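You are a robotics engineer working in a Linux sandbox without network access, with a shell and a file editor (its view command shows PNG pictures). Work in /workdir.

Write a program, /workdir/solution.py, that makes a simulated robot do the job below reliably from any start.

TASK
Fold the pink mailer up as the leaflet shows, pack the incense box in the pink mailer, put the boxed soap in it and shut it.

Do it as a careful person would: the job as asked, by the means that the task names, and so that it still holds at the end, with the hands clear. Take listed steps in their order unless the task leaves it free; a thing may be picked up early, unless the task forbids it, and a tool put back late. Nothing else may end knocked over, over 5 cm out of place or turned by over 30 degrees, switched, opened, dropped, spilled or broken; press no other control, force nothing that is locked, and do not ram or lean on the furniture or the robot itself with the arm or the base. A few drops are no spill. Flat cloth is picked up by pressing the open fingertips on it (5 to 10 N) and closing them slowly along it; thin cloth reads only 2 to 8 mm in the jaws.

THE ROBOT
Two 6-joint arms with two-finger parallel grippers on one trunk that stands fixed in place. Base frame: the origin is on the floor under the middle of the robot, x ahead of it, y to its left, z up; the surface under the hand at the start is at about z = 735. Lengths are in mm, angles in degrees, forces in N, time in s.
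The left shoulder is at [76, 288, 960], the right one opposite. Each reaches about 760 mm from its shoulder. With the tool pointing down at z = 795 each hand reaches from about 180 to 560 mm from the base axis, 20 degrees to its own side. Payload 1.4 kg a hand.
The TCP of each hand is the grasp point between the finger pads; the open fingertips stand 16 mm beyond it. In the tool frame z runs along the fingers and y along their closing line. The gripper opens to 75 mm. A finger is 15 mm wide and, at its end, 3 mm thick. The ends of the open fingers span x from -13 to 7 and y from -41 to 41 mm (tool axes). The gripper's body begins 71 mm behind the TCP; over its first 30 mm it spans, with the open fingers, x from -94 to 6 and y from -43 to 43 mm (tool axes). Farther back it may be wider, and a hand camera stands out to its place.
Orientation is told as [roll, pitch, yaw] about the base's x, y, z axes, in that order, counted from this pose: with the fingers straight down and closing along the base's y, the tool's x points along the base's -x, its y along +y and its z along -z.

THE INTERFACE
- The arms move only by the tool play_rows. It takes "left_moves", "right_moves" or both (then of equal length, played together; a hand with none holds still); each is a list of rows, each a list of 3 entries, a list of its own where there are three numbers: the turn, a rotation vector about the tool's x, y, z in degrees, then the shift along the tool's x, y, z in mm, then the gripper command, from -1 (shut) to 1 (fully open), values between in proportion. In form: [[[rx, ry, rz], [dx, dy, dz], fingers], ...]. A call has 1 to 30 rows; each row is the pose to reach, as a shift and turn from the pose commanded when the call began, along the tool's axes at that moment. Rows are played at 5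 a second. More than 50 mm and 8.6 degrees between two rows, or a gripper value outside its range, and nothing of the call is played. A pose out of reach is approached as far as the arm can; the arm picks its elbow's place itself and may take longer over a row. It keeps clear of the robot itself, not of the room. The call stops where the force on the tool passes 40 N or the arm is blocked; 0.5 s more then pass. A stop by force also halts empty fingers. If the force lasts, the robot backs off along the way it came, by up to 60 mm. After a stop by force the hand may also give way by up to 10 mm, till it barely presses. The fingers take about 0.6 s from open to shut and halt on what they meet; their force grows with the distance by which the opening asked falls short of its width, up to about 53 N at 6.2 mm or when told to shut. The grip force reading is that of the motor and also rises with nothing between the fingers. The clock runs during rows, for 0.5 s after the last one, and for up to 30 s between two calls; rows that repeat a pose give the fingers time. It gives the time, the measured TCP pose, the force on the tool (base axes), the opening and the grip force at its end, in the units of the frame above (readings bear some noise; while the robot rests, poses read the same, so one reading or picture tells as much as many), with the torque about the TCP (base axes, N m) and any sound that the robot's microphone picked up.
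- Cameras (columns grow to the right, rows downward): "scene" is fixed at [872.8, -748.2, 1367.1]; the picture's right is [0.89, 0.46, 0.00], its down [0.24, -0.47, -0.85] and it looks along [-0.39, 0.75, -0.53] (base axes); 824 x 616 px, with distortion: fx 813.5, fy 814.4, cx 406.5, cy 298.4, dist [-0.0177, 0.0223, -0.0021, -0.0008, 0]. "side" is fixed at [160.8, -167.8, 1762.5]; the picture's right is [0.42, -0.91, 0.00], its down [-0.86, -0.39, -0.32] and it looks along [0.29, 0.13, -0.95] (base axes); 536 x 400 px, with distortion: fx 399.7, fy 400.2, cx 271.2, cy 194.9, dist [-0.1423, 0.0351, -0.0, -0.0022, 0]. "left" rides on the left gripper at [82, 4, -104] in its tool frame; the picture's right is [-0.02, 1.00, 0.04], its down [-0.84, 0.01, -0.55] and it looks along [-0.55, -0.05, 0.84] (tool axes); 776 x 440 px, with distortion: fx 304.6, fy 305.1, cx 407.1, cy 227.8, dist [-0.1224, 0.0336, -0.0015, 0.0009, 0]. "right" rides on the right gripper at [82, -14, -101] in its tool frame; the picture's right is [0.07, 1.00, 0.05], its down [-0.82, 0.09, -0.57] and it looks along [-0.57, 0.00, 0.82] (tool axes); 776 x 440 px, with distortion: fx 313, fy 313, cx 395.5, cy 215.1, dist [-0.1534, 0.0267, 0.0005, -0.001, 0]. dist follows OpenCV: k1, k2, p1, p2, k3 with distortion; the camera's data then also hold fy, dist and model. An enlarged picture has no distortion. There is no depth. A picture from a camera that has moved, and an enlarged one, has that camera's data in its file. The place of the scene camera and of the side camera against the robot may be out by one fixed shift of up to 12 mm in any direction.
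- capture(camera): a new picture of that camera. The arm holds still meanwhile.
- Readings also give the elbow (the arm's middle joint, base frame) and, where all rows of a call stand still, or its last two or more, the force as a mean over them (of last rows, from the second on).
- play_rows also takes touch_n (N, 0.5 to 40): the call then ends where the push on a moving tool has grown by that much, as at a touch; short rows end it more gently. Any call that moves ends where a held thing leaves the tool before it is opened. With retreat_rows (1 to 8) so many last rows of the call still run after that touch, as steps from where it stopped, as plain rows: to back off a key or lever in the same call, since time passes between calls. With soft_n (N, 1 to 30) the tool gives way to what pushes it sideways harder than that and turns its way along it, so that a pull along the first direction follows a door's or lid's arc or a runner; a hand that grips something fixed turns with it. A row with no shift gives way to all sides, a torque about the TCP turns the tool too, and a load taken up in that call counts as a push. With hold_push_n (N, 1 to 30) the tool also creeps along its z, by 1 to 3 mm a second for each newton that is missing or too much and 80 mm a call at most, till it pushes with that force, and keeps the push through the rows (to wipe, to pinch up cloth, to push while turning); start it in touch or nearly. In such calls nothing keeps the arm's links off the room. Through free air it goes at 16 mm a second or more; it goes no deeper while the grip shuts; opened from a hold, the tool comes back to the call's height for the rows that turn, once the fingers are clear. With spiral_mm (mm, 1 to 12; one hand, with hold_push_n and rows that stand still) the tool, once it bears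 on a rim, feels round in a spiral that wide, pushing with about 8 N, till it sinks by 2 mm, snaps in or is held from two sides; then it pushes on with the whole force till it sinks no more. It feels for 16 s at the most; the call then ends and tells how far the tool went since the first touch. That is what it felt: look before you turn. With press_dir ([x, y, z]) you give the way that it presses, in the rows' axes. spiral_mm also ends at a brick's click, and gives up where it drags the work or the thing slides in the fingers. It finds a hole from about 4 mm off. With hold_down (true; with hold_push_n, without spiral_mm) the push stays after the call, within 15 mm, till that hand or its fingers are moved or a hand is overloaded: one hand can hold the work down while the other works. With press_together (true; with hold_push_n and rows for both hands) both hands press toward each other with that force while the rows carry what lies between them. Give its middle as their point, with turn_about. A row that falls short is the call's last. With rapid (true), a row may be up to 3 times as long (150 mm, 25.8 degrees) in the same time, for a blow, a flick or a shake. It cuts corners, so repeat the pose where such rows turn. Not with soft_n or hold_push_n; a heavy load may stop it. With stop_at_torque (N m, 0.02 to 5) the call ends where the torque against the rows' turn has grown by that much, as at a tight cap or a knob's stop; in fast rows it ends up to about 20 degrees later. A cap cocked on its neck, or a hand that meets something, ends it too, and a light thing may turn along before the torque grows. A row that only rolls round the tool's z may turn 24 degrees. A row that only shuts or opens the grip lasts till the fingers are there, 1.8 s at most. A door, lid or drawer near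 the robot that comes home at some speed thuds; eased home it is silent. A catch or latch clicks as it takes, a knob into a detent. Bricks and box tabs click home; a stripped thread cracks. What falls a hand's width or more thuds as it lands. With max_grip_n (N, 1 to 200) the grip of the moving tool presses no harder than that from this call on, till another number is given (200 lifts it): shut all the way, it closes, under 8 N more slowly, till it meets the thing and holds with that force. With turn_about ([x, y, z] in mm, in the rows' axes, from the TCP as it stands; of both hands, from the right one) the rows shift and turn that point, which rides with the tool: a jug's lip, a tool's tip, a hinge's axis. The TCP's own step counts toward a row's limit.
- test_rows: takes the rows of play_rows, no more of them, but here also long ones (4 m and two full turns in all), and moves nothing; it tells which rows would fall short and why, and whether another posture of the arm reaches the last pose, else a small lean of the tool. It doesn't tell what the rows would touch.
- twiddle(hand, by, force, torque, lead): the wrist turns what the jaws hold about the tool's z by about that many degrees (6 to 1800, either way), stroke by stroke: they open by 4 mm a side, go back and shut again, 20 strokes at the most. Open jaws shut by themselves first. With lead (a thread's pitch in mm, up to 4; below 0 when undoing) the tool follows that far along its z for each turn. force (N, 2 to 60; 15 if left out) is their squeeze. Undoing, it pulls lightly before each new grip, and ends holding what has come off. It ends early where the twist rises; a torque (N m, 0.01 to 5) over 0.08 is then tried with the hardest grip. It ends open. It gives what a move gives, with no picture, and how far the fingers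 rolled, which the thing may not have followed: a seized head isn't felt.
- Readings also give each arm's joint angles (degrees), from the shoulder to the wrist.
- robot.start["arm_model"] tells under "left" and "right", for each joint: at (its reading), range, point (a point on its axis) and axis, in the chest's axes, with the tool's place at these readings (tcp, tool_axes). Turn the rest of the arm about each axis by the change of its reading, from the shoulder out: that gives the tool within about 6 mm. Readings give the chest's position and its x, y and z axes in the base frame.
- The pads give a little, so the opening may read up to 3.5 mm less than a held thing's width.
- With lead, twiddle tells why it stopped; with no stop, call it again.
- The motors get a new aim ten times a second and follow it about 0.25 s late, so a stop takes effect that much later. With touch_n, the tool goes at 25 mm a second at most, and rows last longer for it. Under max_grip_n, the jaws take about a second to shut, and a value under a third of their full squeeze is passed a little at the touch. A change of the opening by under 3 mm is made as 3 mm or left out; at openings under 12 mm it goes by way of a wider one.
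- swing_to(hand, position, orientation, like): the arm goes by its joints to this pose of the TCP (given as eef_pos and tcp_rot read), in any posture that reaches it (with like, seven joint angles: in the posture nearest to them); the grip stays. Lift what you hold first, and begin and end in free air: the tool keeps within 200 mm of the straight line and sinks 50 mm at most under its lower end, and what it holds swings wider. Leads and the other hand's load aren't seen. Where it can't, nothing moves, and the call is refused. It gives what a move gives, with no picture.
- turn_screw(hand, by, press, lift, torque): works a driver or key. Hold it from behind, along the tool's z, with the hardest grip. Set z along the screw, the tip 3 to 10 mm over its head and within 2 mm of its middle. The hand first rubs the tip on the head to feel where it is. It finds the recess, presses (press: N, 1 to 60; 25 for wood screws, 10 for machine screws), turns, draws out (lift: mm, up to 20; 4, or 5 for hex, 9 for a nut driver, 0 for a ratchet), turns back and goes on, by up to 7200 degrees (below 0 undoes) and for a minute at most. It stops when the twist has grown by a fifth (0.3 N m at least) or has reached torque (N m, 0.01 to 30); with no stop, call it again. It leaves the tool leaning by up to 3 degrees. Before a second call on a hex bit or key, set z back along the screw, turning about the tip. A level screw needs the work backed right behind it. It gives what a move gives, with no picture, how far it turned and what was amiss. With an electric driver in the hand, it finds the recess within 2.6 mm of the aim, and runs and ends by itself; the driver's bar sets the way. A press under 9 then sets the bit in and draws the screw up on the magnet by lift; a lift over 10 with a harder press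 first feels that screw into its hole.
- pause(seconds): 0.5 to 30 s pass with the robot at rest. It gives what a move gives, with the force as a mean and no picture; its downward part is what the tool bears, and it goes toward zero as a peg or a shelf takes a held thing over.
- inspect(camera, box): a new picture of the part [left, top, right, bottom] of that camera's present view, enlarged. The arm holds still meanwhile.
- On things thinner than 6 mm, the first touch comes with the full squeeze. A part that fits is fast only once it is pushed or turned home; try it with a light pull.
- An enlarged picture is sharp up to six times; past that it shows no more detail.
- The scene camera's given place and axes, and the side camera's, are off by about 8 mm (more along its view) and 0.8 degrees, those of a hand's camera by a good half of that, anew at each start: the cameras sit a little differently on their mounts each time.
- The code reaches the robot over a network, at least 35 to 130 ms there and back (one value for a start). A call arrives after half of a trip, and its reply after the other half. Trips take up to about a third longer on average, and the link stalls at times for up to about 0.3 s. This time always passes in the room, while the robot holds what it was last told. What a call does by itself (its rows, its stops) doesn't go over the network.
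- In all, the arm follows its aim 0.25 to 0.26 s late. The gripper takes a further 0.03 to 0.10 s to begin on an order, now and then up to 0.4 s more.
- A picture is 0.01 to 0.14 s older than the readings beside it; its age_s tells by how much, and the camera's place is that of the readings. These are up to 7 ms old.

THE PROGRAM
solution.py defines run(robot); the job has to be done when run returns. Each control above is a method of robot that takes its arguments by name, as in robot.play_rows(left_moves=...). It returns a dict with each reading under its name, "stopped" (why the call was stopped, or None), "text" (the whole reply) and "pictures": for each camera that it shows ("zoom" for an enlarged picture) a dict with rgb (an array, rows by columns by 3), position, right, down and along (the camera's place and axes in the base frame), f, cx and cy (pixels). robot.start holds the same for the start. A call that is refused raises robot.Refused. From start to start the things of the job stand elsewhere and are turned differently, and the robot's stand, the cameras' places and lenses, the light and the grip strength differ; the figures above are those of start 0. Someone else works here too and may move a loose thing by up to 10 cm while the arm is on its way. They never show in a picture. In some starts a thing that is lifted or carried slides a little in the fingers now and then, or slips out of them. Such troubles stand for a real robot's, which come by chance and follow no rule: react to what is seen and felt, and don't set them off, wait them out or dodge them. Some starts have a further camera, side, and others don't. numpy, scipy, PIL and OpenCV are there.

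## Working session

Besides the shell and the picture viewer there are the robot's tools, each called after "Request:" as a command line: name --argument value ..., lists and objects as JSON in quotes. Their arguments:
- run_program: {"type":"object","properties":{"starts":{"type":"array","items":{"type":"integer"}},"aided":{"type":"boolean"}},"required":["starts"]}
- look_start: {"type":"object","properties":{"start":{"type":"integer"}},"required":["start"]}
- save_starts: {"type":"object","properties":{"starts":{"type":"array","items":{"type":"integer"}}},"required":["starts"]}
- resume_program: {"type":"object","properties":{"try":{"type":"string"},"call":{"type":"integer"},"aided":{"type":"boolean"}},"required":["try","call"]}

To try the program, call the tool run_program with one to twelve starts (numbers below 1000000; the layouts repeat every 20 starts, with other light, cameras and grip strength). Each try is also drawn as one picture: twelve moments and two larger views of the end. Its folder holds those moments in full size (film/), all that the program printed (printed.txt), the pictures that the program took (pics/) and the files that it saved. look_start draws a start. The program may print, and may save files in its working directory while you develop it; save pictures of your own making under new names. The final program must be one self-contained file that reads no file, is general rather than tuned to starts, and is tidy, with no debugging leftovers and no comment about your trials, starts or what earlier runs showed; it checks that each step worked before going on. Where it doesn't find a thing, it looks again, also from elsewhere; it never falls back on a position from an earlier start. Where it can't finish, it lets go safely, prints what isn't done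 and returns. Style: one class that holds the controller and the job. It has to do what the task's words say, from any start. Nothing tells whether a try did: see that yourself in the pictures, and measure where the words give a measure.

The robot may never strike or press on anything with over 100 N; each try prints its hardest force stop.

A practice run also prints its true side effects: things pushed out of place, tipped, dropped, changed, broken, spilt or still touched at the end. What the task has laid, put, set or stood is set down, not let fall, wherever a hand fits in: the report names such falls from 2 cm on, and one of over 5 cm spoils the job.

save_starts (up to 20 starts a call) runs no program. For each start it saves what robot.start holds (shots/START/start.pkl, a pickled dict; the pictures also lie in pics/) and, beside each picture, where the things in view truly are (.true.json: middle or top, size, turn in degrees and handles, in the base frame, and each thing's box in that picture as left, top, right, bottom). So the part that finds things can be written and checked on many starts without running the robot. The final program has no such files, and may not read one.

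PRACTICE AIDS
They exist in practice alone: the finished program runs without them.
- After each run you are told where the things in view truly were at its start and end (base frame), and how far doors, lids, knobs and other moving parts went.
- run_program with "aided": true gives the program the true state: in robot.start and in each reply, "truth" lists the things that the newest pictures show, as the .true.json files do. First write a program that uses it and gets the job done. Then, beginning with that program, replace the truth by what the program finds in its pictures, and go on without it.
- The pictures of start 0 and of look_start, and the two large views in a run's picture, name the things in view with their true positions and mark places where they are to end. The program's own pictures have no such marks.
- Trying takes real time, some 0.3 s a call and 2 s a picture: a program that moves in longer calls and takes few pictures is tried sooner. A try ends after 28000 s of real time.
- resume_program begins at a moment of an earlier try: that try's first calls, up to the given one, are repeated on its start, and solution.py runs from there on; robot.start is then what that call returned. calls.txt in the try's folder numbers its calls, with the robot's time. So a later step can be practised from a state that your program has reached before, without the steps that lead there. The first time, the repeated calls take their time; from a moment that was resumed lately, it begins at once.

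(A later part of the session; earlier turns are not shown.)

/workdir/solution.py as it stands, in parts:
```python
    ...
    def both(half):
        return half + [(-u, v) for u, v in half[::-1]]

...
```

```bash
cd /workdir && cat dev/p4_job.py dev/e.py dev/harness.py dev/build.py
```

```text
    # ------------------------------------------------------------ stops on the mailer

    def at(self, hand, place, yaw=0.0, lean=(0, 0), opening=0.0, push=(0, 0, 0), finger=0):
        """A stop in the mailer's frame, given for the right hand and mirrored for the left.

        At yaw 0 the gripper's nose points to the lid. With finger, place is that of one finger's end.
        """
        s = SIDE[hand]
        pose = hand_pose(np.multiply(place, (s, 1, 1)), 90 + s * yaw, (s * lean[0], lean[1]))
        offset = s * finger * opening / 2
        return stop(self.mailer @ pose @ frame((0, -offset, 0)), opening,
                    self.mailer[:3, :3] @ np.multiply(push, (s, 1, 1)), offset)

    def on_panel(self, hand, name, folds, place, yaw=0.0, lean=(0, 0), opening=0.0, push=(0, 0, 0), finger=0):
        """Like at(), with place and push given on the flat blank and carried along by the folds."""
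        pose = panel_pose(sided("right", name), {sided("right", crease): angle for crease, angle in folds.items()})
        return self.at(hand, carry(pose, place), yaw, lean, opening, pose[:3, :3] @ push, finger)

    def lag(self, hand):
        """How far the hand stands from its goal, in the mailer's axes as at() takes them."""
        return (self.where(hand) - self.arms[hand].goal)[:3, 3] @ self.mailer[:3, :3] * (SIDE[hand], 1, 1)

    def rise(self, hand, height=110.0):
        """Lets go of any push and lifts the hand straight up to a height."""
        goal = self.arms[hand].goal
        self.go(hand, [stop(goal), stop(frame((0, 0, max(0, height - goal[2, 3]))) @ goal)], 25)

    def approach(self, hand, point, height=110.0, within=1.5):
        """Goes over a stop at a safe height, sets the jaws there, and comes down to it."""
        above = stop(frame((0, 0, max(0, height - point.pose[2, 3]))) @ point.pose, point.opening)
        self.go(hand, above, 35, 200)
        self.go(hand, above)
        self.go(hand, point)
        self.settle(hand, within=within)

    def hold(self, hand, u, v, yaw=0.0, lean=(25, 0), force=24.0):
        """Presses the mailer down on the table."""
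        def spot(z, push=0.0):
            return self.at(hand, (u, v, z), yaw, lean, 0, (0, 0, -push))

        self.rise(hand)
        self.go(hand, [spot(110), spot(12)])
        self.go(hand, [spot(CARD), spot(0, force)], 6)

    # ------------------------------------------------------------ folding

    def look(self, *cameras, **loose):
        """Updates the mailer's place, and the folds that are loose by so many degrees, from new pictures."""
        views = [new_view(self.capture(camera), self.camera_pose(camera)) for camera in cameras]
        state = dict(self.folds, x=self.mailer[0, 3], y=self.mailer[1, 3], yaw=heading(self.mailer))
        state, agreeing = fit_mailer(views, state, dict(loose, x=10, y=10, yaw=5))
        self.note("look", agreeing, {k: round(float(state[k]), 1) for k in ("x", "y", "yaw", *loose)})
        self.mailer = on_table(*(state.pop(key) for key in ("x", "y", "yaw")))
        self.folds = state

    def fork(self, hand, name, heel, out, opening=OPENING, roll=0):
        """Bends a panel up: one finger presses at heel, behind its crease, the other lifts its edge.

        out is the direction to the edge. A flat panel is held by the fingertip's very end, so its stroke is short.
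        """
        yaw, inner = (0, 1) if out[0] else (90, out[1])
        force, grip, angle = (25, 15, 24) if self.folds.get(name, 0) < 3 else (19, 8.5, 41)

        def tip(z, lean, share=0.0, width=None):
            push = share * force * np.r_[np.multiply(out, -0.2 if width else 0), -1]
            point = self.at(hand, (*heel, z), yaw, np.multiply(out, -lean) + (0, roll), width or opening, push, inner)
            point.opening -= 14 if width else 0
            return point

        self.go(hand, [tip(110, -4.5), tip(13, -4.5)])
        self.settle(hand, within=1.0)
        self.go(hand, [tip(4, -4.5), tip(1, -4.5, 1)], 4)
        self.go(hand, [tip(1, -4.5, 1, opening - 5)] * 5, 4, grip)
        width = self.width(hand)
        self.tell("squeezed")
        self.go(hand, [tip(1, 0, 1, width), tip(1, 20, 1, width), tip(1, angle, cos(angle), width)], 3)
        self.tell("forked")
        self.robot.pause(seconds=3)
        self.go(hand, [tip(1, angle, 0.7)] * 3 + [tip(40, 22), tip(110, 0)])
        self.tell("let go")

    def loosen(self, hand, name, least, heel, out, opening=OPENING, roll=0):
        """Forks a panel till it stays up by the least angle."""
        for _ in range(7):
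            self.rise(hand)
            self.go(hand, self.at(hand, (*heel, 110), 0 if out[0] else 90, (0, roll), opening))
            self.look(hand, **{"floor": 15, "back": 15, name: 20})
            if self.folds[name] > least:
                return
            try:
                self.fork(hand, name, heel, out, opening, roll)
            except Interrupted:
                self.go(hand, stop(self.arms[hand].goal, opening))

    def at_front(self, hand, v, z, opening, force=0.0, lean=0.0):
        """A stop astride the front wall, told by the end of the inner finger."""
        return self.at(hand, (25, v, z), 90, (np.interp(lean, (20, 45), (0, 28)), lean), opening, (0, 0, -force), -1)

    def take_front(self, hand):
        """Closes the hand on the front wall, which sets the wall upright."""
        low = self.folds["front"] < 50
        opening, force = (74, 17) if low else (55, 0)
        self.go(hand, [self.at_front(hand, -53, z, opening) for z in (110, 18)])
        self.settle(hand, within=1.0)
        if low:
            self.go(hand, [self.at_front(hand, -53, 7, opening), self.at_front(hand, -53, 4, opening, force)], 4)
        for width in (50, 30, 14):
            self.go(hand, self.at_front(hand, -55, 4 if low else 9, width, force), 2.5, 20)
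        self.go(hand, [self.at_front(hand, -57, 7, 0)] * 3, 4, 20)
        self.folds["front"] = 90
        self.tell("pinched")

    def leave_front(self, hand):
        self.go(hand, [self.at_front(hand, -50, 10, 36)] * 3 + [self.at_front(hand, -50, 110, 36)])
        self.folds["front"] = 78

    def slide_mailer(self, hand, goal):
        """With the front wall in the hand, slides the mailer to a new place."""
        step, begin = difference(goal, self.mailer), self.mailer
        way = []
        for t in np.linspace(0, 1, 9)[1:]:
            self.mailer = nudged(begin, t * step)
            way.append(self.at_front(hand, -57, 8, 0))
        self.go(hand, way, 10)
        self.settle(hand, within=2)

    def crease_front(self, hand):
        self.go(hand, [self.at_front(hand, -58 + lean / 12, 4, 0, 6, lean) for lean in (0, 20, 45, 56)], 5)
        self.tell("creased")
        self.robot.pause(seconds=4)
        self.go(hand, [self.at_front(hand, -56, 6, 0, 4, 20), self.at_front(hand, -57, 8, 0)], 6)

    def raise_back(self, begin, end):
        def tip(angle, push=0.0, out=0.0):
            depth, gap = (np.interp(angle, (5, 30, 90, 140), span) for span in ((9, 18, 28, 35), (14, 18, 7, 5)))
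            point = self.on_panel("right", "tuck", {"back": angle, "lid": 11 * push}, (77.6 - depth + out, 256, -gap),
                                  np.interp(angle, (60, 140), (20, 80)), (np.interp(angle, (60, 140), (55, 40)), np.interp(angle, (30, 100), (-8, 14))), 0,
                                  (-0.5 * push * (angle < 80), 0, push))
            point.pose[2, 3] = max(point.pose[2, 3], 5)
            return point

        self.go("right", [self.at("right", (170, 130, 150), 20, (45, -10)), tip(begin + 8, out=70), tip(begin, out=30)])
        self.settle("right", within=2)
        self.go("right", tip(begin), 8)
        for a in np.linspace(begin, end, 7)[1:]:
            self.go("right", tip(a, min(1.1, (a - begin) / 20)), 10)
            self.tell("a%d" % a)
        self.robot.pause(seconds=4)
        self.go("right", [tip(a) for a in np.linspace(end, 0.45 * end, 6)[1:]], 15)
        self.folds["back"] = 0.54 * end
        self.go("right", tip(0.45 * end, out=110))

    def fold_ear(self, hand, wall):
        def tip(angle, push=0.0, gap=3.0):
            folds = {wall: np.interp(angle, (0, 30, 90, 140), (self.folds[wall], 90, 88, 76)), wall + " ear": angle}
            v, yaw, lean = (86, -90, np.interp(angle, (30, 100), (0, -17))) if wall == "back" else (-86, -80, 0)
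            return self.on_panel(hand, wall + " ear", folds, (132, v, -gap), yaw, (38, lean), 0, (0, 0, push))

        def beside(point, out, up):
            return stop(frame(self.mailer[:3, :3] @ (SIDE[hand] * out, 0, up)) @ point.pose, 0)

        self.go(hand, [beside(tip(0, gap=22), 45, 70), beside(tip(0, gap=22), 25, 5), tip(0, gap=18)])
        self.settle(hand, within=2)
        for a in (0, 30, 60, 90, 115, 145):
            self.go(hand, tip(a, 1.4 if a < 100 else 0.9), 7)
            self.tell("a%d" % a)
        self.robot.pause(seconds=4)
        self.go(hand, [tip(a) for a in (115, 90, 65)], 12)
        self.folds[f"{hand} {wall} ear"] = 82
        self.go(hand, beside(tip(65), 65, 70))
        self.tell("ear")

    def draw_ears(self, hand):
        """Presses a finger on the top of each ear and closes, which draws the front and the back upright."""
        def pads(v, z, opening, force=0.0):
            return self.at(hand, (77, v, z), -90, (47, 0), opening, (0, 0, -force))

        front, back = (min(38, 57.5 + 51 * cos(self.folds[wall]) - 44 * sin(self.folds[wall])) for wall in ("front", "back"))
        middle, opening = (back - front) / 2, min(74, back + front)
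        self.approach(hand, pads(middle, 80, opening), 120)
        self.go(hand, [pads(middle, 68, opening), pads(middle, 63, opening, 15)], 4)
        self.go(hand, pads(0, 51, 26, 17), 1.5)
        self.folds.update(front=88, back=88)
        self.tell("drawn")

    def astride(self, hand, down, lean, outside):
        """A stop with one finger behind the outer wall and one on the inner wall, which slopes down by an angle."""
        u, z = (np.interp(down, (45, 90), span) for span in ((91.5, 86.5), (71, 64.4)))
        u, z = u - 45 * cos(down) - 1.5 * sin(down), z - 45 * sin(down) + 1.5 * cos(down) + 2
        return self.at(hand, (u, 14, z), 0, (lean, ROLL), (outside - u) / cos(lean), (0, 0, -2.5 * cos(down) - 1), 1)

    def raise_side(self, hand):
        def tip(outer, top, inner, lean, opening=0.0, push=0.0, out=0.0):
            slant = max(0, 99 - lean - outer - top - inner)
            return self.on_panel(hand, "inner", dict(outer=outer, top=top, inner=inner),
                                 (224.5 - 16 * cos(slant) + out, -12, -16 * sin(slant)), 0, (lean, np.interp(outer, (0, 60), (-10, ROLL))), opening,
                                 (-1.2 * push * sin(slant), 0, push), 1)

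        self.approach(hand, tip(0, 0, 17, 50, out=25))
        self.go(hand, [tip(0, 0, 12, 50, out=18), tip(0, 0, 12, 50)], 5)
        for way in [(12, 4, 16, 50, 0, 1), (35, 8, 20, 50, 0, 1.2), (55, 8, 28, 45, 0, 1.2), (82, 10, 32, 40, 64, 1.5), (91, 12, 50, 32, 66, 2.2)]:
            self.go(hand, tip(*way), 7)
            self.tell(str(way[:3]))
        self.go(hand, [self.astride(hand, 0, 26, 99), self.astride(hand, 15, 22, 96)], 5, 25)
        self.tell("over")

    def lock_side(self, hand):
        def deep(u, z, opening, force=0.0):
            return self.at(hand, (u, 14, z), 0, (0, ROLL), opening, (0, 0, -force))

        for way in [(35, 18, 95), (55, 10, 95)]:
            self.go(hand, self.astride(hand, *way), 4, 25)
            self.tell("d%d" % way[0])
        for way in [(83, 24, 24, 2), (83, 16, 24, 4), (83, 12, 24, 12), (87, 12, 16, 12), (90, 12, 6, 14)]:
            self.go(hand, deep(*way), 3, 25)
            self.tell(str(way))
        self.snap("rolled", ("scene", hand), at=(70, 0, 50), r=90)
        self.mark("rolled" + hand)
        self.go(hand, [deep(90, 12, 20, 14)] * 2)
        self.tell("eased")
        self.go(hand, [deep(88, 18, 30), deep(82, 22, 60)], 6)
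        self.tell("opened")
        self.go(hand, deep(82, 110, 60))
        self.snap("off", ("scene", hand), at=(70, 0, 50), r=90)

    def look_at_blank(self, hand):
        view = self.blank_view(hand)
        pose = self.camera_pose(hand) @ inverse(view.camera)
        self.mailer = on_table(*pose[:2, 3], heading(pose))
        self.note("blank", view.agreeing, pose[:3, 3], turn_vector(pose))

    def square_blank(self, goal):
        for _ in range(7):
            swing = wrapped(heading(goal) - heading(self.mailer))
            if abs(swing) < 3 and np.linalg.norm((goal - self.mailer)[:2, 3]) < 10:
                return
            swing = np.clip(swing, -40, 40)
            x, y = self.mailer[:2, 3]

            def press(hand, t, z, force):
                centre = (1 - t) * np.array([x, y]) + t * goal[:2, 3]
                spot = carry(on_table(*centre, (t - 0.5) * swing), (0, -SIDE[hand] * 100, z))
                return stop(hand_pose(spot, 0, (-5, -SIDE[hand] * 15)), 0, (0, 0, -force))

            self.move(**{hand: [press(hand, 0, 70, 0), press(hand, 0, 12, 0)] for hand in HANDS})
            self.settle(*HANDS, within=2)
            self.move(7, **{hand: [press(hand, 0, 0, 0)] + [press(hand, t, -1, 5) for t in np.linspace(0, 1, 5)]
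                            + [press(hand, 1, 3, 0)] for hand in HANDS})
            self.move(**{hand: press(hand, 1, 110, 0) for hand in HANDS})
            self.look_at_blank("right")

ROLL=-45
def experiment(s):
    s.folds['lid']=6; s.note(s.reading['left_eef_pos'])
    s.lock_side('right'); s.mark('locked'); s.note(s.reading['left_force'],s.reading['left_eef_pos']); s.anchor('right'); s.note(s.reading['left_force'],s.reading['left_eef_pos'])


import pickle, base64, zlib, time, traceback
np.set_printoptions(precision=1, suppress=True, linewidth=220)
SHORT = {'front wall':'F','back wall':'B','lid':'lid','tuck flap':'tuck'}
for _s in ('left','right'):
    for _a,_b in (('front ear','fe'),('back ear','be'),('outer wall','o'),('wall top','t'),('inner wall','i'),('lid wing','w')): SHORT[_s+' '+_a]=_s[0].upper()+_b
class Proxy:
    def __init__(s, robot, n=0):
        s._r=robot; s.n=n; s.last={}; s.start=robot.start; s.Refused=robot.Refused; s.truth={}; s.fresh=set(); s.log=open('log.txt','w'); s.eat(robot.start)
    def eat(s,r):
        s.fresh=set()
        for t in r.get('truth',[]) or []: s.truth[t['name']]=t; s.fresh.add(t['name'])
    def __getattr__(s,name):
        f=getattr(s._r,name)
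        def call(**kw):
            r=f(**kw); s.n+=1; s.eat(r)
            extra={k:v for k,v in r.items() if k not in('text','t','truth','pictures','taken','stops so far') and not k.startswith('stopped in') and not k.startswith(('left_','right_','chest','left joints allow','right joints allow')) and v is not None}
            if extra and name!='inspect': print('  !',s.n,name,str(extra)[:130],file=s.log,flush=True)
            return r
        return call
class Dev(Packer):
    snaps=True; nsnap=0
    def note(s,*a):
        print(*[round(float(v),2) if isinstance(v,(float,np.floating)) else v for v in a],file=s.robot.log,flush=True)
    def mark(s,name):
        d={k:v for k,v in s.__dict__.items() if k!='robot'}
        d['lenses']={k:dict(v,rgb=np.zeros_like(v['rgb'])) for k,v in s.lenses.items()}
        d['reading']={k:v for k,v in s.reading.items() if k!='pictures'}
        pickle.dump((s.robot.n,d,s.robot.truth),open(f'ck_{name}.pkl','wb')); s.note('== mark',name,'call',s.robot.n,'t',s.reading['t'])
    def fixz(s):
        s.levelling[2]+=1.4; s.folds={}
        for k in s.fixed: s.fixed[k]=frame((0,0,1.4))@s.fixed[k]
        for a in s.arms.values(): a.goal=frame((0,0,1.4))@a.goal
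    def need(s,name,low):
        if not hasattr(s,'dry'):
            s.capture('scene')
            if s.robot.truth['pink mailer '+name]['now']<low: s.snap('fail!'); raise RuntimeError(name)
    def true_mailer(s):
        m=s.robot.truth['pink mailer']; return on_table(m['centre'][0],m['centre'][1],m['yaw'])
    def tell(s,label=''):
        T=s.robot.truth; o=[]
        if 'pink mailer' in T:
            m=T['pink mailer']; x='%s y%d t%d'%([int(v) for v in m['centre']],m['yaw'],m['tilt'])+('' if 'pink mailer' in s.robot.fresh else '?')
            if x!=s.robot.last.get('m'): o.append(x); s.robot.last['m']=x
            for a,b in SHORT.items():
                n='pink mailer '+a
                if n in T and abs(T[n]['now']-(0 if label.endswith('!') else s.robot.last.get(b,0)))>=1:
                    o.append('%s:%.0f%s'%(b,T[n]['now'],'' if n in s.robot.fresh else '?')); s.robot.last[b]=T[n]['now']
        for h in HANDS:
            w=s.where(h)
            if (w[2,3]<185 or abs(w[1,3])<300) and np.abs(np.r_[w[:3,3],s.width(h)]-s.robot.last.get(h,0)).max()>1:
                s.robot.last[h]=np.r_[w[:3,3],s.width(h)]
                B=inverse(s.mailer); f=lambda v,p=0:','.join('%.*f'%(p,x) for x in v)
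                o.append('| %s %s e %s F %s w%.1f g%.0f'%(h[0].upper(),f(carry(B,w[:3,3]),1),f(B[:3,:3]@(w-s.arms[h].goal)[:3,3],1),f(B[:3,:3]@s.reading[h+'_force']),s.reading[h+'_grip_width'],s.reading[h+'_gripper_force']))
        s.note(label,*o)
    def snap(s,label,cams=('scene',),at=None,r=None):
        if s.snaps:
            pts=np.array([[u,v,z] for u in(-190,190) for v in(-110,170) for z in(0,150)]) if at is None else np.array(at)+r*np.r_[np.eye(3),-np.eye(3)]
            for c in cams:
                if c in HANDS: p=s.capture(c); pose=s.camera_pose(c)
                elif c in s.fixed: p,pose=s.zoom(c,carry(s.mailer,pts))
                else: continue
                s.nsnap+=1; n='s%03d_%s_%s'%(s.nsnap,label.replace(' ','_'),c)
                cv2.imwrite(n+'.png',p['rgb'][:,:,::-1])
                pickle.dump(dict(pic={k:v for k,v in p.items() if k!='rgb'},pose=pose,mailer=s.mailer,hands={h:(s.where(h),s.reading[h+'_grip_width']) for h in HANDS},truth={k:s.robot.truth[k] for k in s.robot.fresh}),open(n+'.pkl','wb'))
        s.tell(label)
def run(robot):
    t0=time.time()
    if STATE:
        n,d,tr=pickle.loads(zlib.decompress(base64.b64decode(STATE)))
        s=Dev.__new__(Dev); s.__dict__.update(d); s.robot=Proxy(robot,n); s.robot.truth={**tr,**s.robot.truth}; s.nsnap=0
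    else: s=Dev(Proxy(robot))
    try: experiment(s)
    except RuntimeError as e: s.note('FAILED',e)
    except Exception: s.note(traceback.format_exc()[-500:]); print('EXC')
    s.note('real time',int(time.time()-t0),'calls',s.robot.n)
import sys,glob,pickle,base64,zlib
d='/workdir/dev/'
src=''.join(open(f).read() for f in sorted(glob.glob(d+'p[0-9]*.py')))+open(d+'harness.py').read()+open(d+sys.argv[1]).read()
st=''
if len(sys.argv)>2:
    f=glob.glob(f'/workdir/runs/{sys.argv[2]}*/ck_{sys.argv[3]}.pkl')[0];b=open(f,'rb').read();st=base64.b64encode(zlib.compress(b)).decode()
    print('resume',f.split('/')[3],'call',pickle.loads(b)[0])
src+=f'\nSTATE={st!r}\n'
compile(src,'solution.py','exec');open('/workdir/solution.py','w').write(src)
```

```bash
cd /workdir && cat dev/p2_vision.py dev/dry.py dev/show.py dev/shapes.py dev/lib.py; ls runs | tail -12
```

```text
# ---------------------------------------------------------------- pictures

def told_pose(picture):
    """The camera's pose in the base frame, as the picture tells it."""
    u, _, v = np.linalg.svd(np.array([picture["right"], picture["down"], picture["along"]]).T)
    return frame(picture["position"], u @ v)


def project(picture, camera, points):
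    """Pixels of points; what is behind or far beside the camera lands outside the picture."""
    local = (np.asarray(points, float) - camera[:3, 3]) @ camera[:3, :3]
    depth = np.maximum(local[..., 2], 1e-3)
    x, y = local[..., 0] / depth, local[..., 1] / depth
    k1, k2, p1, p2, k3 = picture.get("dist", np.zeros(5))
    r = np.minimum(x * x + y * y, 4.0)
    x, y = np.clip(x, -9, 9), np.clip(y, -9, 9)
    x, y = x * k + 2 * p1 * x * y + p2 * (r + 2 * x * x), y * k + p1 * (r + 2 * y * y) + 2 * p2 * x * y
    return np.stack([picture["f"] * x + picture["cx"], picture.get("fy", picture["f"]) * y + picture["cy"]], -1)


def in_view(picture, pixels, margin=3):
    height, width = picture["rgb"].shape[:2]
    return np.all((pixels > margin) & (pixels < [width - 1 - margin, height - 1 - margin]), -1)


def sample(image, pixels):
    """Image values on a two-dimensional array of pixels."""
    return cv2.remap(image, pixels.astype(np.float32), None, cv2.INTER_LINEAR, borderMode=cv2.BORDER_REPLICATE)


def smoothed(picture, blur=0.6):
    return cv2.GaussianBlur(picture["rgb"].astype(np.float32), (0, 0), blur)


PINK = np.array([0.35, -1.0, 0.65], np.float32)


def plan_view(picture, camera, height, cell):
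    """The picture laid on a level plane: its colours, where it is seen, and the plane's points."""
    x, y = np.meshgrid(np.arange(80, 860, cell), np.arange(-620, 620, cell), indexing="ij")
    points = np.stack([x, y, np.full(x.shape, height)], -1)
    pixels = project(picture, camera, points)
    return sample(smoothed(picture, 0.8), pixels), in_view(picture, pixels), points


def search_blank(picture, camera, cell=4.0):
    """The best place of the flat blank's outline in a picture: a score and a pose."""
    colours, seen, points = plan_view(picture, camera, CARD, cell)
    pink = cv2.GaussianBlur(np.log(colours + 12) @ PINK, (0, 0), 1.0)
    slope = np.stack(np.gradient(pink), -1)
    slope *= seen[..., None] / (np.linalg.norm(slope, axis=-1, keepdims=True) + 0.012)
    spectrum = np.fft.rfft2(cv2.GaussianBlur(slope, (0, 0), 1.0), axes=(0, 1))
    outline, normals = edge_points(BLANK_EDGES)
    best = (-1.0, None)
    for yaw in range(-180, 180, 3):
        axes = turn((0, 0, yaw))
        cells = np.round(outline @ axes.T / cell).astype(int)
        stencil = np.zeros_like(slope)
        np.add.at(stencil, (cells[:, 0], cells[:, 1]), -(normals @ axes.T)[:, :2] / len(outline))
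        match = np.fft.irfft2((spectrum * np.fft.rfft2(stencil, axes=(0, 1)).conj()).sum(-1), pink.shape)
        if match.max() > best[0]:
            x, y, _ = points.reshape(-1, 3)[match.argmax()]
            best = (match.max(), on_table(x, y, yaw))
    return best


def across_edges(picture, camera, points, normals, tangents):
    """Pixels of edge points and the outward direction across each edge in the picture."""
    pixels = project(picture, camera, points)
    across = (project(picture, camera, points + tangents) - pixels)[:, ::-1] * [1, -1]
    across /= np.linalg.norm(across, axis=1, keepdims=True) + 1e-9
    outward = np.sum(across * (project(picture, camera, points + normals) - pixels), 1)
    return pixels, across * np.sign(outward)[:, None]


def peaks(strength, steps):
    """For each row, the place and height of its highest inner peak (height 0 if it has none)."""
    k = np.argmax(strength[:, 4:-4], 1) + 4
    before, top, after = (strength[np.arange(len(k)), k + d] for d in (-1, 0, 1))
    place = steps[k] + 0.5 * np.clip(0.5 * (before - after) / (before - 2 * top + after - 1e-9), -1, 1)
    return place, top * ((top >= before) & (top >= after))


def fit_flat_blank(picture, camera, reaches=(40, 40, 25, 15, 8, 5, 3, 3)):
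    """Refines a camera's pose in the flat blank's frame; also counts the edge points that agree."""
    colours = smoothed(picture)
    pink, light = colours @ PINK, colours.sum(2)
    for reach in reaches:
        points, normals = edge_points(BLANK_EDGES + (SLOT_EDGES if reach < 5 else []))
        pixels, across = across_edges(picture, camera, points, normals, np.cross((0, 0, 1), normals))
        steps = np.arange(-reach - 2, reach + 2.1, 0.5)
        profile = sample(pink, pixels[:, None] + across[:, None] * steps[:, None])
        place, height = peaks(-2 * gaussian_filter1d(profile, 1.5, axis=1, order=1), steps)
        found = pixels + across * place[:, None]
        inside, outside = sample(light, np.array([found - 2 * across, found + 6 * across]))
        good = in_view(picture, pixels) & (height > 0.007 * inside) & (outside > 0.65 * inside)
        if good.sum() < 40:
            return camera, 0

        def misses(step):
            return np.sum((project(picture, nudged(camera, step), points[good]) - found[good]) * across[good], 1)

        step = solve(misses, np.zeros(6), [20, 20, 20, 5, 5, 5], reach / 6, rounds=2)
        agreeing = int(np.sum(np.abs(misses(step)) < 0.7))
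        camera = nudged(camera, step)
    return camera, agreeing


def panel_poses(state):
    """Every panel's pose in the table frame; the state holds x, y, yaw and the folds."""
    poses = {None: on_table(state["x"], state["y"], state["yaw"])}
    for name, panel in PANELS.items():
        poses[name] = poses[panel.parent] @ about(panel.point, panel.axis * state.get(name, 0))
    return poses


def silhouette(view, poses):
    mask = np.zeros(view.pink.shape, np.uint8)
    for name, panel in PANELS.items():
        pixels = project(view.picture, view.camera, carry(poses[name], panel.rim[0] - (0, 0, CARD / 2)))
        cv2.fillPoly(mask, [np.round(8 * pixels).astype(np.int32)], 1, shift=3)
    return mask


def new_view(picture, camera):
    colours = smoothed(picture, 0.8)
    return SimpleNamespace(picture=picture, camera=camera, pink=np.log(colours + 12) @ PINK, light=colours.sum(2))


def outline_matches(view, poses, reach):
    """Points of the mailer's outline, by panel, with the edges that the picture shows near them."""
    faces = {name: panel.rim[0] * (1, 1, carry(inverse(poses[name]), view.camera[:3, 3])[2] > 0)
             for name, panel in PANELS.items()}
    points = np.concatenate([carry(poses[name], face) for name, face in faces.items()])
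    normals, tangents = (np.concatenate([panel.rim[1] @ (poses[name][:3, :3] @ turn((0, 0, angle))).T
                                         for name, panel in PANELS.items()]) for angle in (0, 90))
    pixels, across = across_edges(view.picture, view.camera, points, normals, tangents)
    covered = sample(silhouette(view, poses), np.array([pixels + k * across for k in (-3, 4, 7)]))
    expected = in_view(view.picture, pixels) & np.all(covered.T == (1, 0, 0), 1)
    steps = np.arange(-reach - 2, reach + 2.1, 0.5)
    profile = sample(view.pink, pixels[:, None] + across[:, None] * steps[:, None])
    place, height = peaks(-2 * gaussian_filter1d(profile, 1.5, axis=1, order=1), steps)
    found = pixels + across * place[:, None]
    inside, outside = sample(view.light, np.array([found - 2 * across, found + 7 * across]))
    good = expected & (height > 0.018) & (outside > 0.6 * inside)
    return SimpleNamespace(view=view, faces=faces, good=good, found=found[good], across=across[good])


def fit_mailer(views, state, spread, reaches=(25, 15, 8, 5, 3)):
    """Refines those values of the state that spread names; also counts the outline points that agree."""
    centre = np.array([state.get(name, 0.0) for name in spread], float)
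    values = centre

    def poses_at(x):
        return panel_poses({**state, **dict(zip(spread, x))})

    def misses(x):
        poses, result = poses_at(x), []
        for match in matches:
            points = np.concatenate([carry(poses[name], face) for name, face in match.faces.items()])[match.good]
            result.append(np.sum((project(match.view.picture, match.view.camera, points) - match.found) * match.across, 1))
        return np.concatenate(result)

    for reach in reaches:
        matches = [outline_matches(view, poses_at(values), reach) for view in views]
        values = solve(misses, values, np.array(list(spread.values())) / 4, max(1, reach / 5), 2, centre)
    return {**state, **dict(zip(spread, values))}, int(np.sum(np.abs(misses(values)) < 1.5))


APEXES = np.array([[3.0, -38.8, 15.0], [3.0, 38.8, 15.0]])


def find_apex(light, guess):
    """The pixel of a dark fingertip's end near a guess, or None."""
    zoom, half = 4, 32
    patch = cv2.resize(cv2.getRectSubPix(light, (2 * half, 2 * half), tuple(map(float, guess))),
                       None, fx=zoom, fy=zoom, interpolation=cv2.INTER_CUBIC)
    dark, level = np.percentile(patch[-8 * zoom:], 6), np.percentile(patch, 60)
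    for _ in range(2):
        _, labels = cv2.connectedComponents((patch < (dark + level) / 2).astype(np.uint8))
        foot = labels[-1][labels[-1] > 0]
        if not len(foot):
            return None
        rows, columns = np.nonzero(labels == np.bincount(foot).argmax())
        top, middle = rows.min(), columns[rows < rows.min() + 3 * zoom].mean()
        if top < 4 * zoom:
            return None
        level = patch[top - 3 * zoom, int(middle)]
    return guess + np.array([middle + 0.5, top]) / zoom - half


import sys,os,inspect as insp
os.chdir('/tmp');src=open('/workdir/solution.py').read();exec(compile(src,'/workdir/solution.py','exec'));exec(open('/workdir/dev/shapes.py').read())
n,d,tr=pickle.loads(zlib.decompress(base64.b64decode(STATE)))
LIM=float(sys.argv[1]) if len(sys.argv)>1 else 22
CL=float(sys.argv[2]) if len(sys.argv)>2 else 10
def _pc(p):
    g=np.stack(np.meshgrid(np.arange(-228,228,4.),np.arange(-122,294,4.)),-1).reshape(-1,2);o=p.outline[:,:2].astype(np.float32)
    g=g[np.all((g>=o.min(0))&(g<=o.max(0)),1)];g=[q for q in g if cv2.pointPolygonTest(o,tuple(q),False)>=0]
    for a,b in zip(o,np.roll(o,1,0)): g+=list(np.linspace(a,b,int(np.linalg.norm(a-b)/3)+2))
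    return np.c_[np.array(g),np.full(len(g),1.5)]
PC={k:_pc(p) for k,p in PANELS.items()};PN=np.concatenate([[k]*len(v) for k,v in PC.items()])
class Dry(Dev):
    dry=True;rows=0;calls=0
    def note(s,*a):pass
    def tell(s,*a):pass
    def mark(s,*a):pass
    def snap(s,*a,**k):pass
    def settle(s,*a,**k):pass
    def capture(s,*a,**k):pass
    def width(s,h):return s.arms[h].opening+12
    def look(s,*a,**k):
        for n in k: s.folds.setdefault(n,0)
    def fork(s,h,n,*a):
        Packer.fork(s,h,n,*a);s.folds[n]=7 if s.folds.get(n,0)<3 else 21
    def on_panel(s,hand,name,folds,*a,**k):
        r=Packer.on_panel(s,hand,name,folds,*a,**k);r.folds={(f if f in PANELS else hand+' '+f):v for f,v in folds.items()};r.touch=name;return r
    def command_for(s,h,pt):
        r=Packer.command_for(s,h,pt);a=s.arms[h]
        s.tr[h].append((a.aim,a.angles,a.opening,difference(pt.pose,s.true_chain(h,a.angles)[0])));return r
    def read_angles(s,h): return s.arms[h].angles
    def move(s,speed=30.,grip=None,**ways):
        ways={h:w if isinstance(w,list) else [w] for h,w in ways.items()};s.W={};s.calls+=1;K=max(map(len,ways.values()))
        s.f1=dict(s.folds,**s.held)
        for k in range(K):
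            leg={h:w[min(k,len(w)-1)] for h,w in ways.items()};s.f0=s.f1;s.held={};s.k='%d/%d'%(k,K);s.touch=getattr(s,'lt','#');s.lt='#'
            for p in leg.values():
                if hasattr(p,'folds'): s.held=p.folds;s.touch=s.lt=p.touch
            s.f1=dict(s.folds,**s.held);Packer.move(s,speed,**leg)
        o=['%s %.0f %s'%(k,*v) for k,v in s.W.items()]
        if o:
            fr=[f for f in insp.stack()[1:] if f.function!='go' and 'solution' in f.filename]
            print('<'.join('%s:%d'%(f.function,f.lineno) for f in fr[:2]),'::',' | '.join(o))
        return True
    def worst(s,k,v,lim,t):
        if v<lim and v<s.W.get(k,(1e9,))[0]: s.W[k]=(v,t+' @'+s.k)
    def play(s,cmds,*a,**kw):
        N=max(map(len,s.tr.values()));s.rows+=N
        for i in range(N):
            T={h:s.tr[h][i] if s.tr[h] else (s.arms[h].aim,s.arms[h].angles,s.arms[h].opening,np.zeros(6)) for h in HANDS}
            for k in (0,1):
                c=clearance(s,{h:T[h][k] for h in HANDS},{h:T[h][2] for h in HANDS});s.worst('shelf',c[2],48,'');s.worst('arms',c[0],LIM,c[1])
            t=(i+1)/N;f={k:s.f0.get(k,0)*(1-t)+t*v for k,v in s.f1.items()}
            C=np.concatenate([carry(s.mailer@panel_pose(k,f),v) for k,v in PC.items()]);up=C[:,2]>6
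            for h in HANDS:
                s.worst('ik '+h,-np.linalg.norm(T[h][3]),-3,str(T[h][1].round()))
                A=arm_cloud(s,h,T[h][1],T[h][2],True);near=np.char.startswith(NAMES,'f')&(NAMES!='fore')&(np.concatenate(list(CLOUDS.values()))[:,2]>-32)
                s.worst('table '+h,A[~near,2].min(),CL,NAMES[~near][A[~near,2].argmin()])
                for m,c in ((~near,up),(near,up&~np.char.endswith(PN,s.touch))):
                    if c.any():
                        dd,j=cKDTree(C[c],balanced_tree=False).query(A[m],distance_upper_bound=CL);k=dd.argmin()
                        if dd[k]<CL: s.worst(h[0].upper()+'~'+PN[c][j[k]],dd[k],CL,NAMES[m][k])
        s.tr={h:[] for h in HANDS}
        return True
if os.path.exists('/workdir/dev/dry_extra.py'): exec(open('/workdir/dev/dry_extra.py').read())
s=Dry.__new__(Dry);s.folds={};s.held={};s.__dict__.update(d);s.robot=SimpleNamespace(truth=tr,fresh=set(tr),n=0,pause=lambda **k:s.reading);s.tr={h:[] for h in HANDS}
experiment(s);print('dry: rows',s.rows,'calls',s.calls)
# show.py [run-prefix] [cols] [width] [filter]: prints log of newest run and tiles its snaps into /tmp/a.jpg
import sys,glob,cv2,numpy as np,os,re
a=sys.argv[1:]+[None]*4
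run=sorted(glob.glob('/workdir/runs/'+(a[0] if a[0] and a[0]!='-' else '')+'*'))[-1];cols=int(a[1] or 3);w=int(a[2] or 520);h=w*3//4
print(run)
if not a[3] and os.path.exists(run+'/log.txt'): print(open(run+'/log.txt').read()[-7000:])
ims=[]
cv2.imwrite('/tmp/a.jpg',np.zeros((8,8,3),np.uint8))
for f in sorted(glob.glob(run+'/s[0-9]*.png')):
    if a[3] and not re.search(a[3],os.path.basename(f)): continue
    im=cv2.imread(f)
    if im.shape[1]/im.shape[0]>1.5: m=(im.shape[1]-im.shape[0]*4//3)//2;im=im[:,m:-m]
    im=cv2.resize(im,(w,h),interpolation=cv2.INTER_AREA);im=(255*np.clip(im/np.percentile(im,99.5),0,1)**.75).astype(np.uint8)
    cv2.putText(im,os.path.basename(f)[1:-4],(4,16),0,.5,(0,255,255),1,cv2.LINE_AA);ims.append(im)
if ims:
    cols=min(cols,len(ims))
    while len(ims)%cols: ims.append(ims[0]*0)
    cv2.imwrite('/tmp/a.jpg',np.vstack([np.hstack(ims[i:i+cols]) for i in range(0,len(ims),cols)]))
from scipy.spatial import ConvexHull,cKDTree
def _box(x,y,z): return np.array([[a,b,c] for a in x for b in y for c in z],float)
def _cyl(a,b,r):
    a=np.array(a,float);b=np.array(b,float);d=(b-a)/np.linalg.norm(b-a);u=np.cross(d,[.3,.5,.81]);u/=np.linalg.norm(u);v=np.cross(d,u)
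    return np.array([e+r*(u*np.cos(t)+v*np.sin(t)) for e in(a,b) for t in np.arange(10)*np.pi/5])
SECT=[(0,-6.5,2.3),(-29,-32,7),(-54,-55,18),(-69,-94,24),(-84,-94,24)]
def finger_hulls(s): return [np.r_[_box((a[1],6.3),(0,s*a[2]),(a[0],)),_box((b[1],6.3),(0,s*b[2]),(b[0],))] for a,b in zip(SECT,SECT[1:])]
BODY=[_box((-94,6),(-43,43),(-85,-104)),_cyl((-44,0,-104),(-44,0,-205),30),_box((-95,-73),(-15,15),(-104,-125))]
def cloud(hulls,gap=6):
    P=[]
    for h in hulls:
        for tri in h[ConvexHull(h).simplices]:
            n=int(max(np.linalg.norm(tri-np.roll(tri,1,0),axis=1))/gap)+1
            P+=[(i*tri[0]+j*tri[1]+(n-i-j)*tri[2])/n for i in range(n+1) for j in range(n+1-i)]
    P=np.array(P);_,k=np.unique(np.round(P/gap*1.3),axis=0,return_index=True);return P[k]
CAM=[_box((-15,80),(-4,4),(-130,-140)),_box((74,102),(-14,14),(-120,-150))]
WRIST=[_cyl((36,0,0),(97,0,0),30),_box((-30,90),(-20,20),(25,48)),_cyl((0,-36,74),(0,36,74),33)]
FORE=[_box((20,225),(-20,20),(0,50))]
PARTS={'f+':finger_hulls(1),'f-':finger_hulls(-1),'body':BODY,'cam':CAM,'wrist':WRIST,'fore':FORE}
CLOUDS={k:cloud(v,12 if k=='fore' else 7) for k,v in PARTS.items()}
def part_poses(s,h,q,w,true=False):
    T,d,p=chain(s.arms[h].model,q);tip=T@FINGER_END
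    c=p[5]+d[5]*((p[4]-p[5])@d[5]);x=(p[4]-c)/np.linalg.norm(p[4]-c);z=p[3]-c;z-=x*(z@x);z/=np.linalg.norm(z)
    f=(p[3]-p[2])/np.linalg.norm(p[3]-p[2]);y=np.cross(z,x)
    P={'f+':tip@frame((0,w/2,0)),'f-':tip@frame((0,-w/2,0)),'body':tip,'cam':tip,'wrist':frame(c,np.array([x,y,z]).T),'fore':frame(p[2],np.array([f,y,np.cross(f,y)]).T)}
    G=s.true_chain(h,q)[0]@inverse(tip) if true else frame((0,0,225))
    return {k:G@v for k,v in P.items()}
NAMES=np.concatenate([[k]*len(v) for k,v in CLOUDS.items()])
def arm_cloud(s,h,q,w,true=False): return np.concatenate([carry(P,CLOUDS[k]) for k,P in part_poses(s,h,q,w,true).items()])
def clearance(s,qs,ws):
    A,B=[arm_cloud(s,h,qs[h],ws[h]) for h in HANDS]
    d,i=cKDTree(B,balanced_tree=False).query(A,distance_upper_bound=45);k=d.argmin()
    sh=min(np.hypot(np.maximum(C[:,0]-150,0),np.maximum(abs(C[:,2]-130)-30,0)).min() for C in (A,B))
    return (d[k],NAMES[k]+'/'+NAMES[i[k]],sh) if d[k]<45 else (45,'',sh)
import glob,pickle
exec(''.join(open(f).read() for f in sorted(glob.glob('/workdir/dev/p[0-9]*.py'))));exec(open('/workdir/dev/shapes.py').read())
np.set_printoptions(precision=1,suppress=True,linewidth=200)
def load(run,name):
    n,d,tr=pickle.load(open(glob.glob(f'/workdir/runs/{run}*/ck_{name}.pkl')[0],'rb'));s=Packer.__new__(Packer);s.__dict__.update(d);s.note=print;return s
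033_start14
034_start14
035_start14
036_start14
037_start14
038_start14
039_start14
040_start14
041_start14
042_start14
043_start14
044_start14
```

```bash
cd /workdir && cat runs/042*/log.txt; echo; cat runs/044*/log.txt; ls runs/042*/ runs/044*/
```

```text
drawn [436, 16, 745] y-92 t0 F:90 B:90 lid:8? tuck:1? Lfe:80 Lbe:80 Rfe:90 Rbe:90 Ro:89 Rt:10 Ri:100 | L -79.8,0.1,50.3 e -2.8,0.1,-0.7 F -2,-1,20 w24.4 g0 | R 75.9,-16.7,49.6 e 4.1,-2.7,-1.5 F 1,-1,1 w50.8 g1
== mark drawn call 364 t 579.3
d35 Ri:121 | R 79.8,-18.4,37.1 e 5.4,-6.4,-4.6 F 1,-1,1 w40.9 g1
d55 Ri:138 | R 83.9,-17.9,30.0 e 5.2,-5.9,-2.3 F 1,-2,1 w30.4 g1
d72 Ro:90 Rt:27 Ri:134 | R 87.4,-17.6,27.9 e 4.3,-5.6,1.9 F 3,-3,2 w20.2 g10
d90 Rt:47 Ri:127 | R 92.2,-16.3,27.0 e 6.7,-4.3,5.6 F 2,-2,3 w12.0 g18
rolled Rt:56 Ri:123 | R 92.7,-17.2,26.2 e 7.7,-5.2,4.8 F 4,-1,3 w8.4 g60
== mark rolledright call 370 t 585.3
opened Ro:84 Rt:33 Ri:100 | R 79.4,-10.2,26.6 e -2.6,1.8,4.6 F 0,-1,1 w60.5 g0
off [436, 16, 750] y-92 t3 Lfe:82 Lbe:82 Lo:3 Rfe:87 Rbe:87 Ro:52 Rt:26 Ri:74 | R 81.3,-19.8,114.6 e -0.7,0.2,4.6 F -0,-0,-1 w60.7 g0
== mark locked call 374 t 588.2
real time 43 calls 374

[435.7, 106.5, 808.6]
d35 [436, 16, 745] y-92 t0 F:90 B:90 lid:8? tuck:1? Lfe:80 Lbe:80 Rfe:89 Rbe:90? Ro:88 Rt:9 Ri:130 | L -79.7,0.1,50.7 e -2.7,0.1,-0.3 F -2,-2,19 w24.6 g0 | R 80.3,-3.7,28.0 e 5.9,-17.7,-13.7 F -0,-1,2 w42.0 g1
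d55 Ro:90 Rt:10 Ri:141 | R 83.1,-0.3,24.4 e 4.0,-14.3,-8.4 F -1,-1,1 w31.5 g1
  ! 367 play_rows {'stopped': 'stopped in row 4 (right hand): the held thing left the tool; the commanded pose is now the measured one'}
stopped in row 4 (right hand): the held thing left the tool; the commanded pose is now the measured one [0.8, 0.0, -0.6] [-0.5, 0.0, 0.4] [438.6, 103.8, 818.9]
(83, 24, 24, 2) [438, 17, 745] y-90 t0 Rt:30 Ri:132 | L -78.3,4.0,57.3 e -1.3,4.0,6.3 F 0,-0,0 w25.6 g0 | R 87.5,5.7,20.8 e 4.5,-8.3,-3.2 F 2,-2,2 w23.1 g4
(83, 16, 24, 4) [441, 18, 745] y-90 t0 Rt:32 | R 85.0,8.2,16.9 e 2.0,-5.8,0.9 F 0,-2,3 w23.1 g3
(83, 12, 24, 12) [440, 18, 745] y-90 t0 Rt:34 Ri:130 | R 85.6,5.3,11.8 e 2.6,-8.7,-0.2 F -0,-2,15 w22.9 g2
(87, 12, 16, 12) Rt:42 Ri:129 | R 87.3,5.1,11.8 e 0.3,-8.9,-0.2 F -1,-1,11 w17.0 g10
(90, 12, 6, 14) Rt:51 Ri:126 | R 90.9,3.8,10.1 e 0.9,-10.2,-1.9 F -1,-2,13 w10.9 g16
rolled Rt:52
== mark rolledright call 374 t 589.5
eased [440, 15, 745] y-90 t0 F:86 lid:7 Lbe:78 Rt:48 Ri:122 | R 90.3,-1.5,4.8 e 0.3,-15.5,-7.2 F -1,-0,14 w19.7 g0
opened [443, 7, 746] y-88 t1 F:85 B:87 Lfe:79 Rfe:88 Ro:80 Rt:26 Ri:95 | R 85.8,9.8,20.8 e 3.8,-4.2,-1.2 F 1,-1,0 w60.3 g1
off [445, -6, 794] y-88 t26 B:85? Lfe:77 Lbe:76 Lo:19 Lt:4 Li:3 Rfe:86 Rbe:85 Ro:60 Rt:23 Ri:93 | R 84.9,11.6,108.1 e 2.9,-2.4,-1.9 F -1,-1,-2 w60.5 g2
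== mark locked call 379 t 593.6
[0.0, -0.4, 1.7] [439.1, 105.5, 815.1]
[-0.8, 0.2, 1.0] [439.1, 105.5, 815.1]
real time 30 calls 380
runs/042_start14/:
calls.txt
ck_drawn.pkl
ck_locked.pkl
ck_rolledright.pkl
film
film.png
log.txt
pics
printed.txt
s001_rolled_left.pkl
s001_rolled_left.png
s002_off_scene.pkl
s002_off_scene.png
s003_off_right.pkl
s003_off_right.png
solution.py

runs/044_start14/:
calls.txt
ck_locked.pkl
ck_rolledright.pkl
film
film.png
log.txt
pics
printed.txt
s001_rolled_scene.pkl
s001_rolled_scene.png
s002_rolled_right.pkl
s002_rolled_right.png
s003_off_scene.pkl
s003_off_scene.png
s004_off_right.pkl
s004_off_right.png
solution.py
```

```bash
cd /workdir
for r in 034 035 038 039; do sed -n '/^def experiment/,/^STATE/p' runs/$r*/solution.py | cut -c1-260 | grep -v ^STATE; done; grep -v '^a[0-9]' runs/038*/log.txt | cut -c1-200; grep -B3 -A1 'mark slid' runs/035*/log.txt | cut -c1-220
```

```text
def experiment(s):
    s.raise_front(); s.tell('front'); s.need('front wall',60); s.mark('front')
    s.go('right',s.at('right',(150,-20,130),60)); s.look('right',front=20,back=20,floor=15); s.go('right',s.at('right',(240,0,130),60))
    s.hold('left',40,-5,70,(12,-17),18); s.folds['floor']=0; s.look('right',front=20,back=20); s.mark('held')
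    s.raise_back(s.folds['back']-5,80); s.tell('b2'); s.need('back wall',28); s.mark('b2')
    s.hold("left", 150, -15, 0, (35, 0))
    s.raise_back(33,144); s.snap('back'); s.need('back wall',60); s.mark('back')
    s.fold_ear('right','back'); s.fold_ear('right','front'); s.snap('ears',('scene','right')); s.mark('ears')

def experiment(s):
    s.go('right',s.at('right',(150,-20,130),60)); s.look('right',front=20,back=20,lid=10,**{'right front ear':15,'right back ear':15})
    s.raise_back(60,92); s.tell('back'); s.folds['back']=79
    s.rise('left'); s.park('left'); s.go('right',s.at('right',(200,-50,130),60))
    s.take_front('right'); s.slide_mailer('right',on_table(410,0,-90)); s.leave_front('right'); s.tell('slid'); s.mark('slid')
    s.loosen('right','right inner',5.5,(158,-35),(1,0),74,-14); s.mark('inner')
    s.hold('left',35,-20,50,(28,-5),14); s.look('right',front=10,back=10); s.mark('held')
    s.roll_side('right')

def experiment(s):
    s.folds.update(floor=0,back=79,front=75); s.hold('right',140,-15,0,(30,0)); s.go('left',s.at('left',(170,-20,130),60)); s.look('left',front=10,back=10)
    s.fold_ear('left','back'); s.fold_ear('left','front'); s.mark('ears')
    s.rise('right'); s.go('right',s.at('right',(220,-20,120),40))
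    s.hold('left',34,-22,60,(27,-8),14); s.look('right',front=20,back=20); s.mark('held')
    s.roll_side('right')

def experiment(s):
    s.folds['lid']=8
    s.roll_side('right')

look 230 {'x': 425.8, 'y': 10.8, 'yaw': -91.6, 'front': 75.2, 'back': 74.1}
ear Lbe:83 | L -178.4,24.8,98.7 e -1.6,1.4,-0.5 F -0,-0,-0 w0.0 g42
ear Lfe:82 | L -177.4,-21.6,99.0 e -0.5,1.7,-0.2 F 1,-1,-1 w0.0 g41
== mark ears call 333 t 529.8
look 152 {'x': 425.3, 'y': 14.2, 'yaw': -91.6, 'front': 68.6, 'back': 66.1}
== mark held call 340 t 542.8
(12, 4, 16) Ro:8 Rt:4 Ri:31 | L -30.5,-20.6,2.2 e 0.3,0.8,2.2 F -2,-1,18 w0.0 g41 | R 201.1,-9.5,36.0 e -2.7,-1.5,0.3 F 1,0,-0 w0.0 g40
(35, 8, 20) Ro:30 Rt:7 Ri:38 | R 171.5,-9.3,81.1 e -0.3,-1.3,-1.0 F 2,1,-2 w0.0 g40
(55, 8, 28) Ro:53 Ri:40 | R 132.3,-7.5,105.6 e -0.8,0.5,1.0 F 2,1,-1 w0.0 g40
(82, 10, 32) Rbe:83 Ro:76 Rt:10 Ri:47 | R 99.8,-6.8,91.5 e -2.3,1.2,2.9 F 1,-1,1 w64.5 g1
(91, 12, 50) Rfe:88 Rbe:88 Ro:86 Rt:12 Ri:59 | R 76.5,-6.6,76.8 e -2.3,1.4,1.2 F 1,-1,1 w64.5 g1
over Rfe:90 Rbe:90 Ro:90 Ri:95 | R 75.4,-8.1,48.9 e 3.6,-0.1,-2.1 F 1,-0,2 w53.8 g0
== mark overright call 351 t 560.1
on ears Rt:11 Ri:96 | L -75.9,-0.6,66.5 e 0.1,-0.6,-2.5 F -0,-1,8 w72.7 g0
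drawn F:81 | L -77.0,0.5,57.1 e -1.0,0.5,-0.9 F -1,-2,9 w27.1 g0
fail! F:81 B:67? lid:8? tuck:1? Lfe:83 Lbe:83 Rfe:89 Rbe:89 Ro:89 Rt:11 Ri:96
FAILED front wall
real time 138 calls 361
back B:79 lid:8 | R 170.7,219.0,118.7 e 3.0,0.7,0.0 F -1,-4,0 w0.0 g0
pinched [374, 1, 745] y-94 t0 F:90 B:76 | R 26.8,-57.7,8.3 e 1.8,-0.7,1.3 F 1,-1,0 w2.5 g20
slid [424, 4, 745] y-90 t0 F:76 B:73 lid:7 | R 22.7,-65.0,109.2 e -2.3,3.0,-0.8 F 1,-1,-0 w36.5 g0
== mark slid call 274 t 429.4
look 272 {'x': 414.8, 'y': -0.3, 'yaw': -90.6, 'floor': -0.7, 'back': 74.0, 'right inner': 2.3}
```

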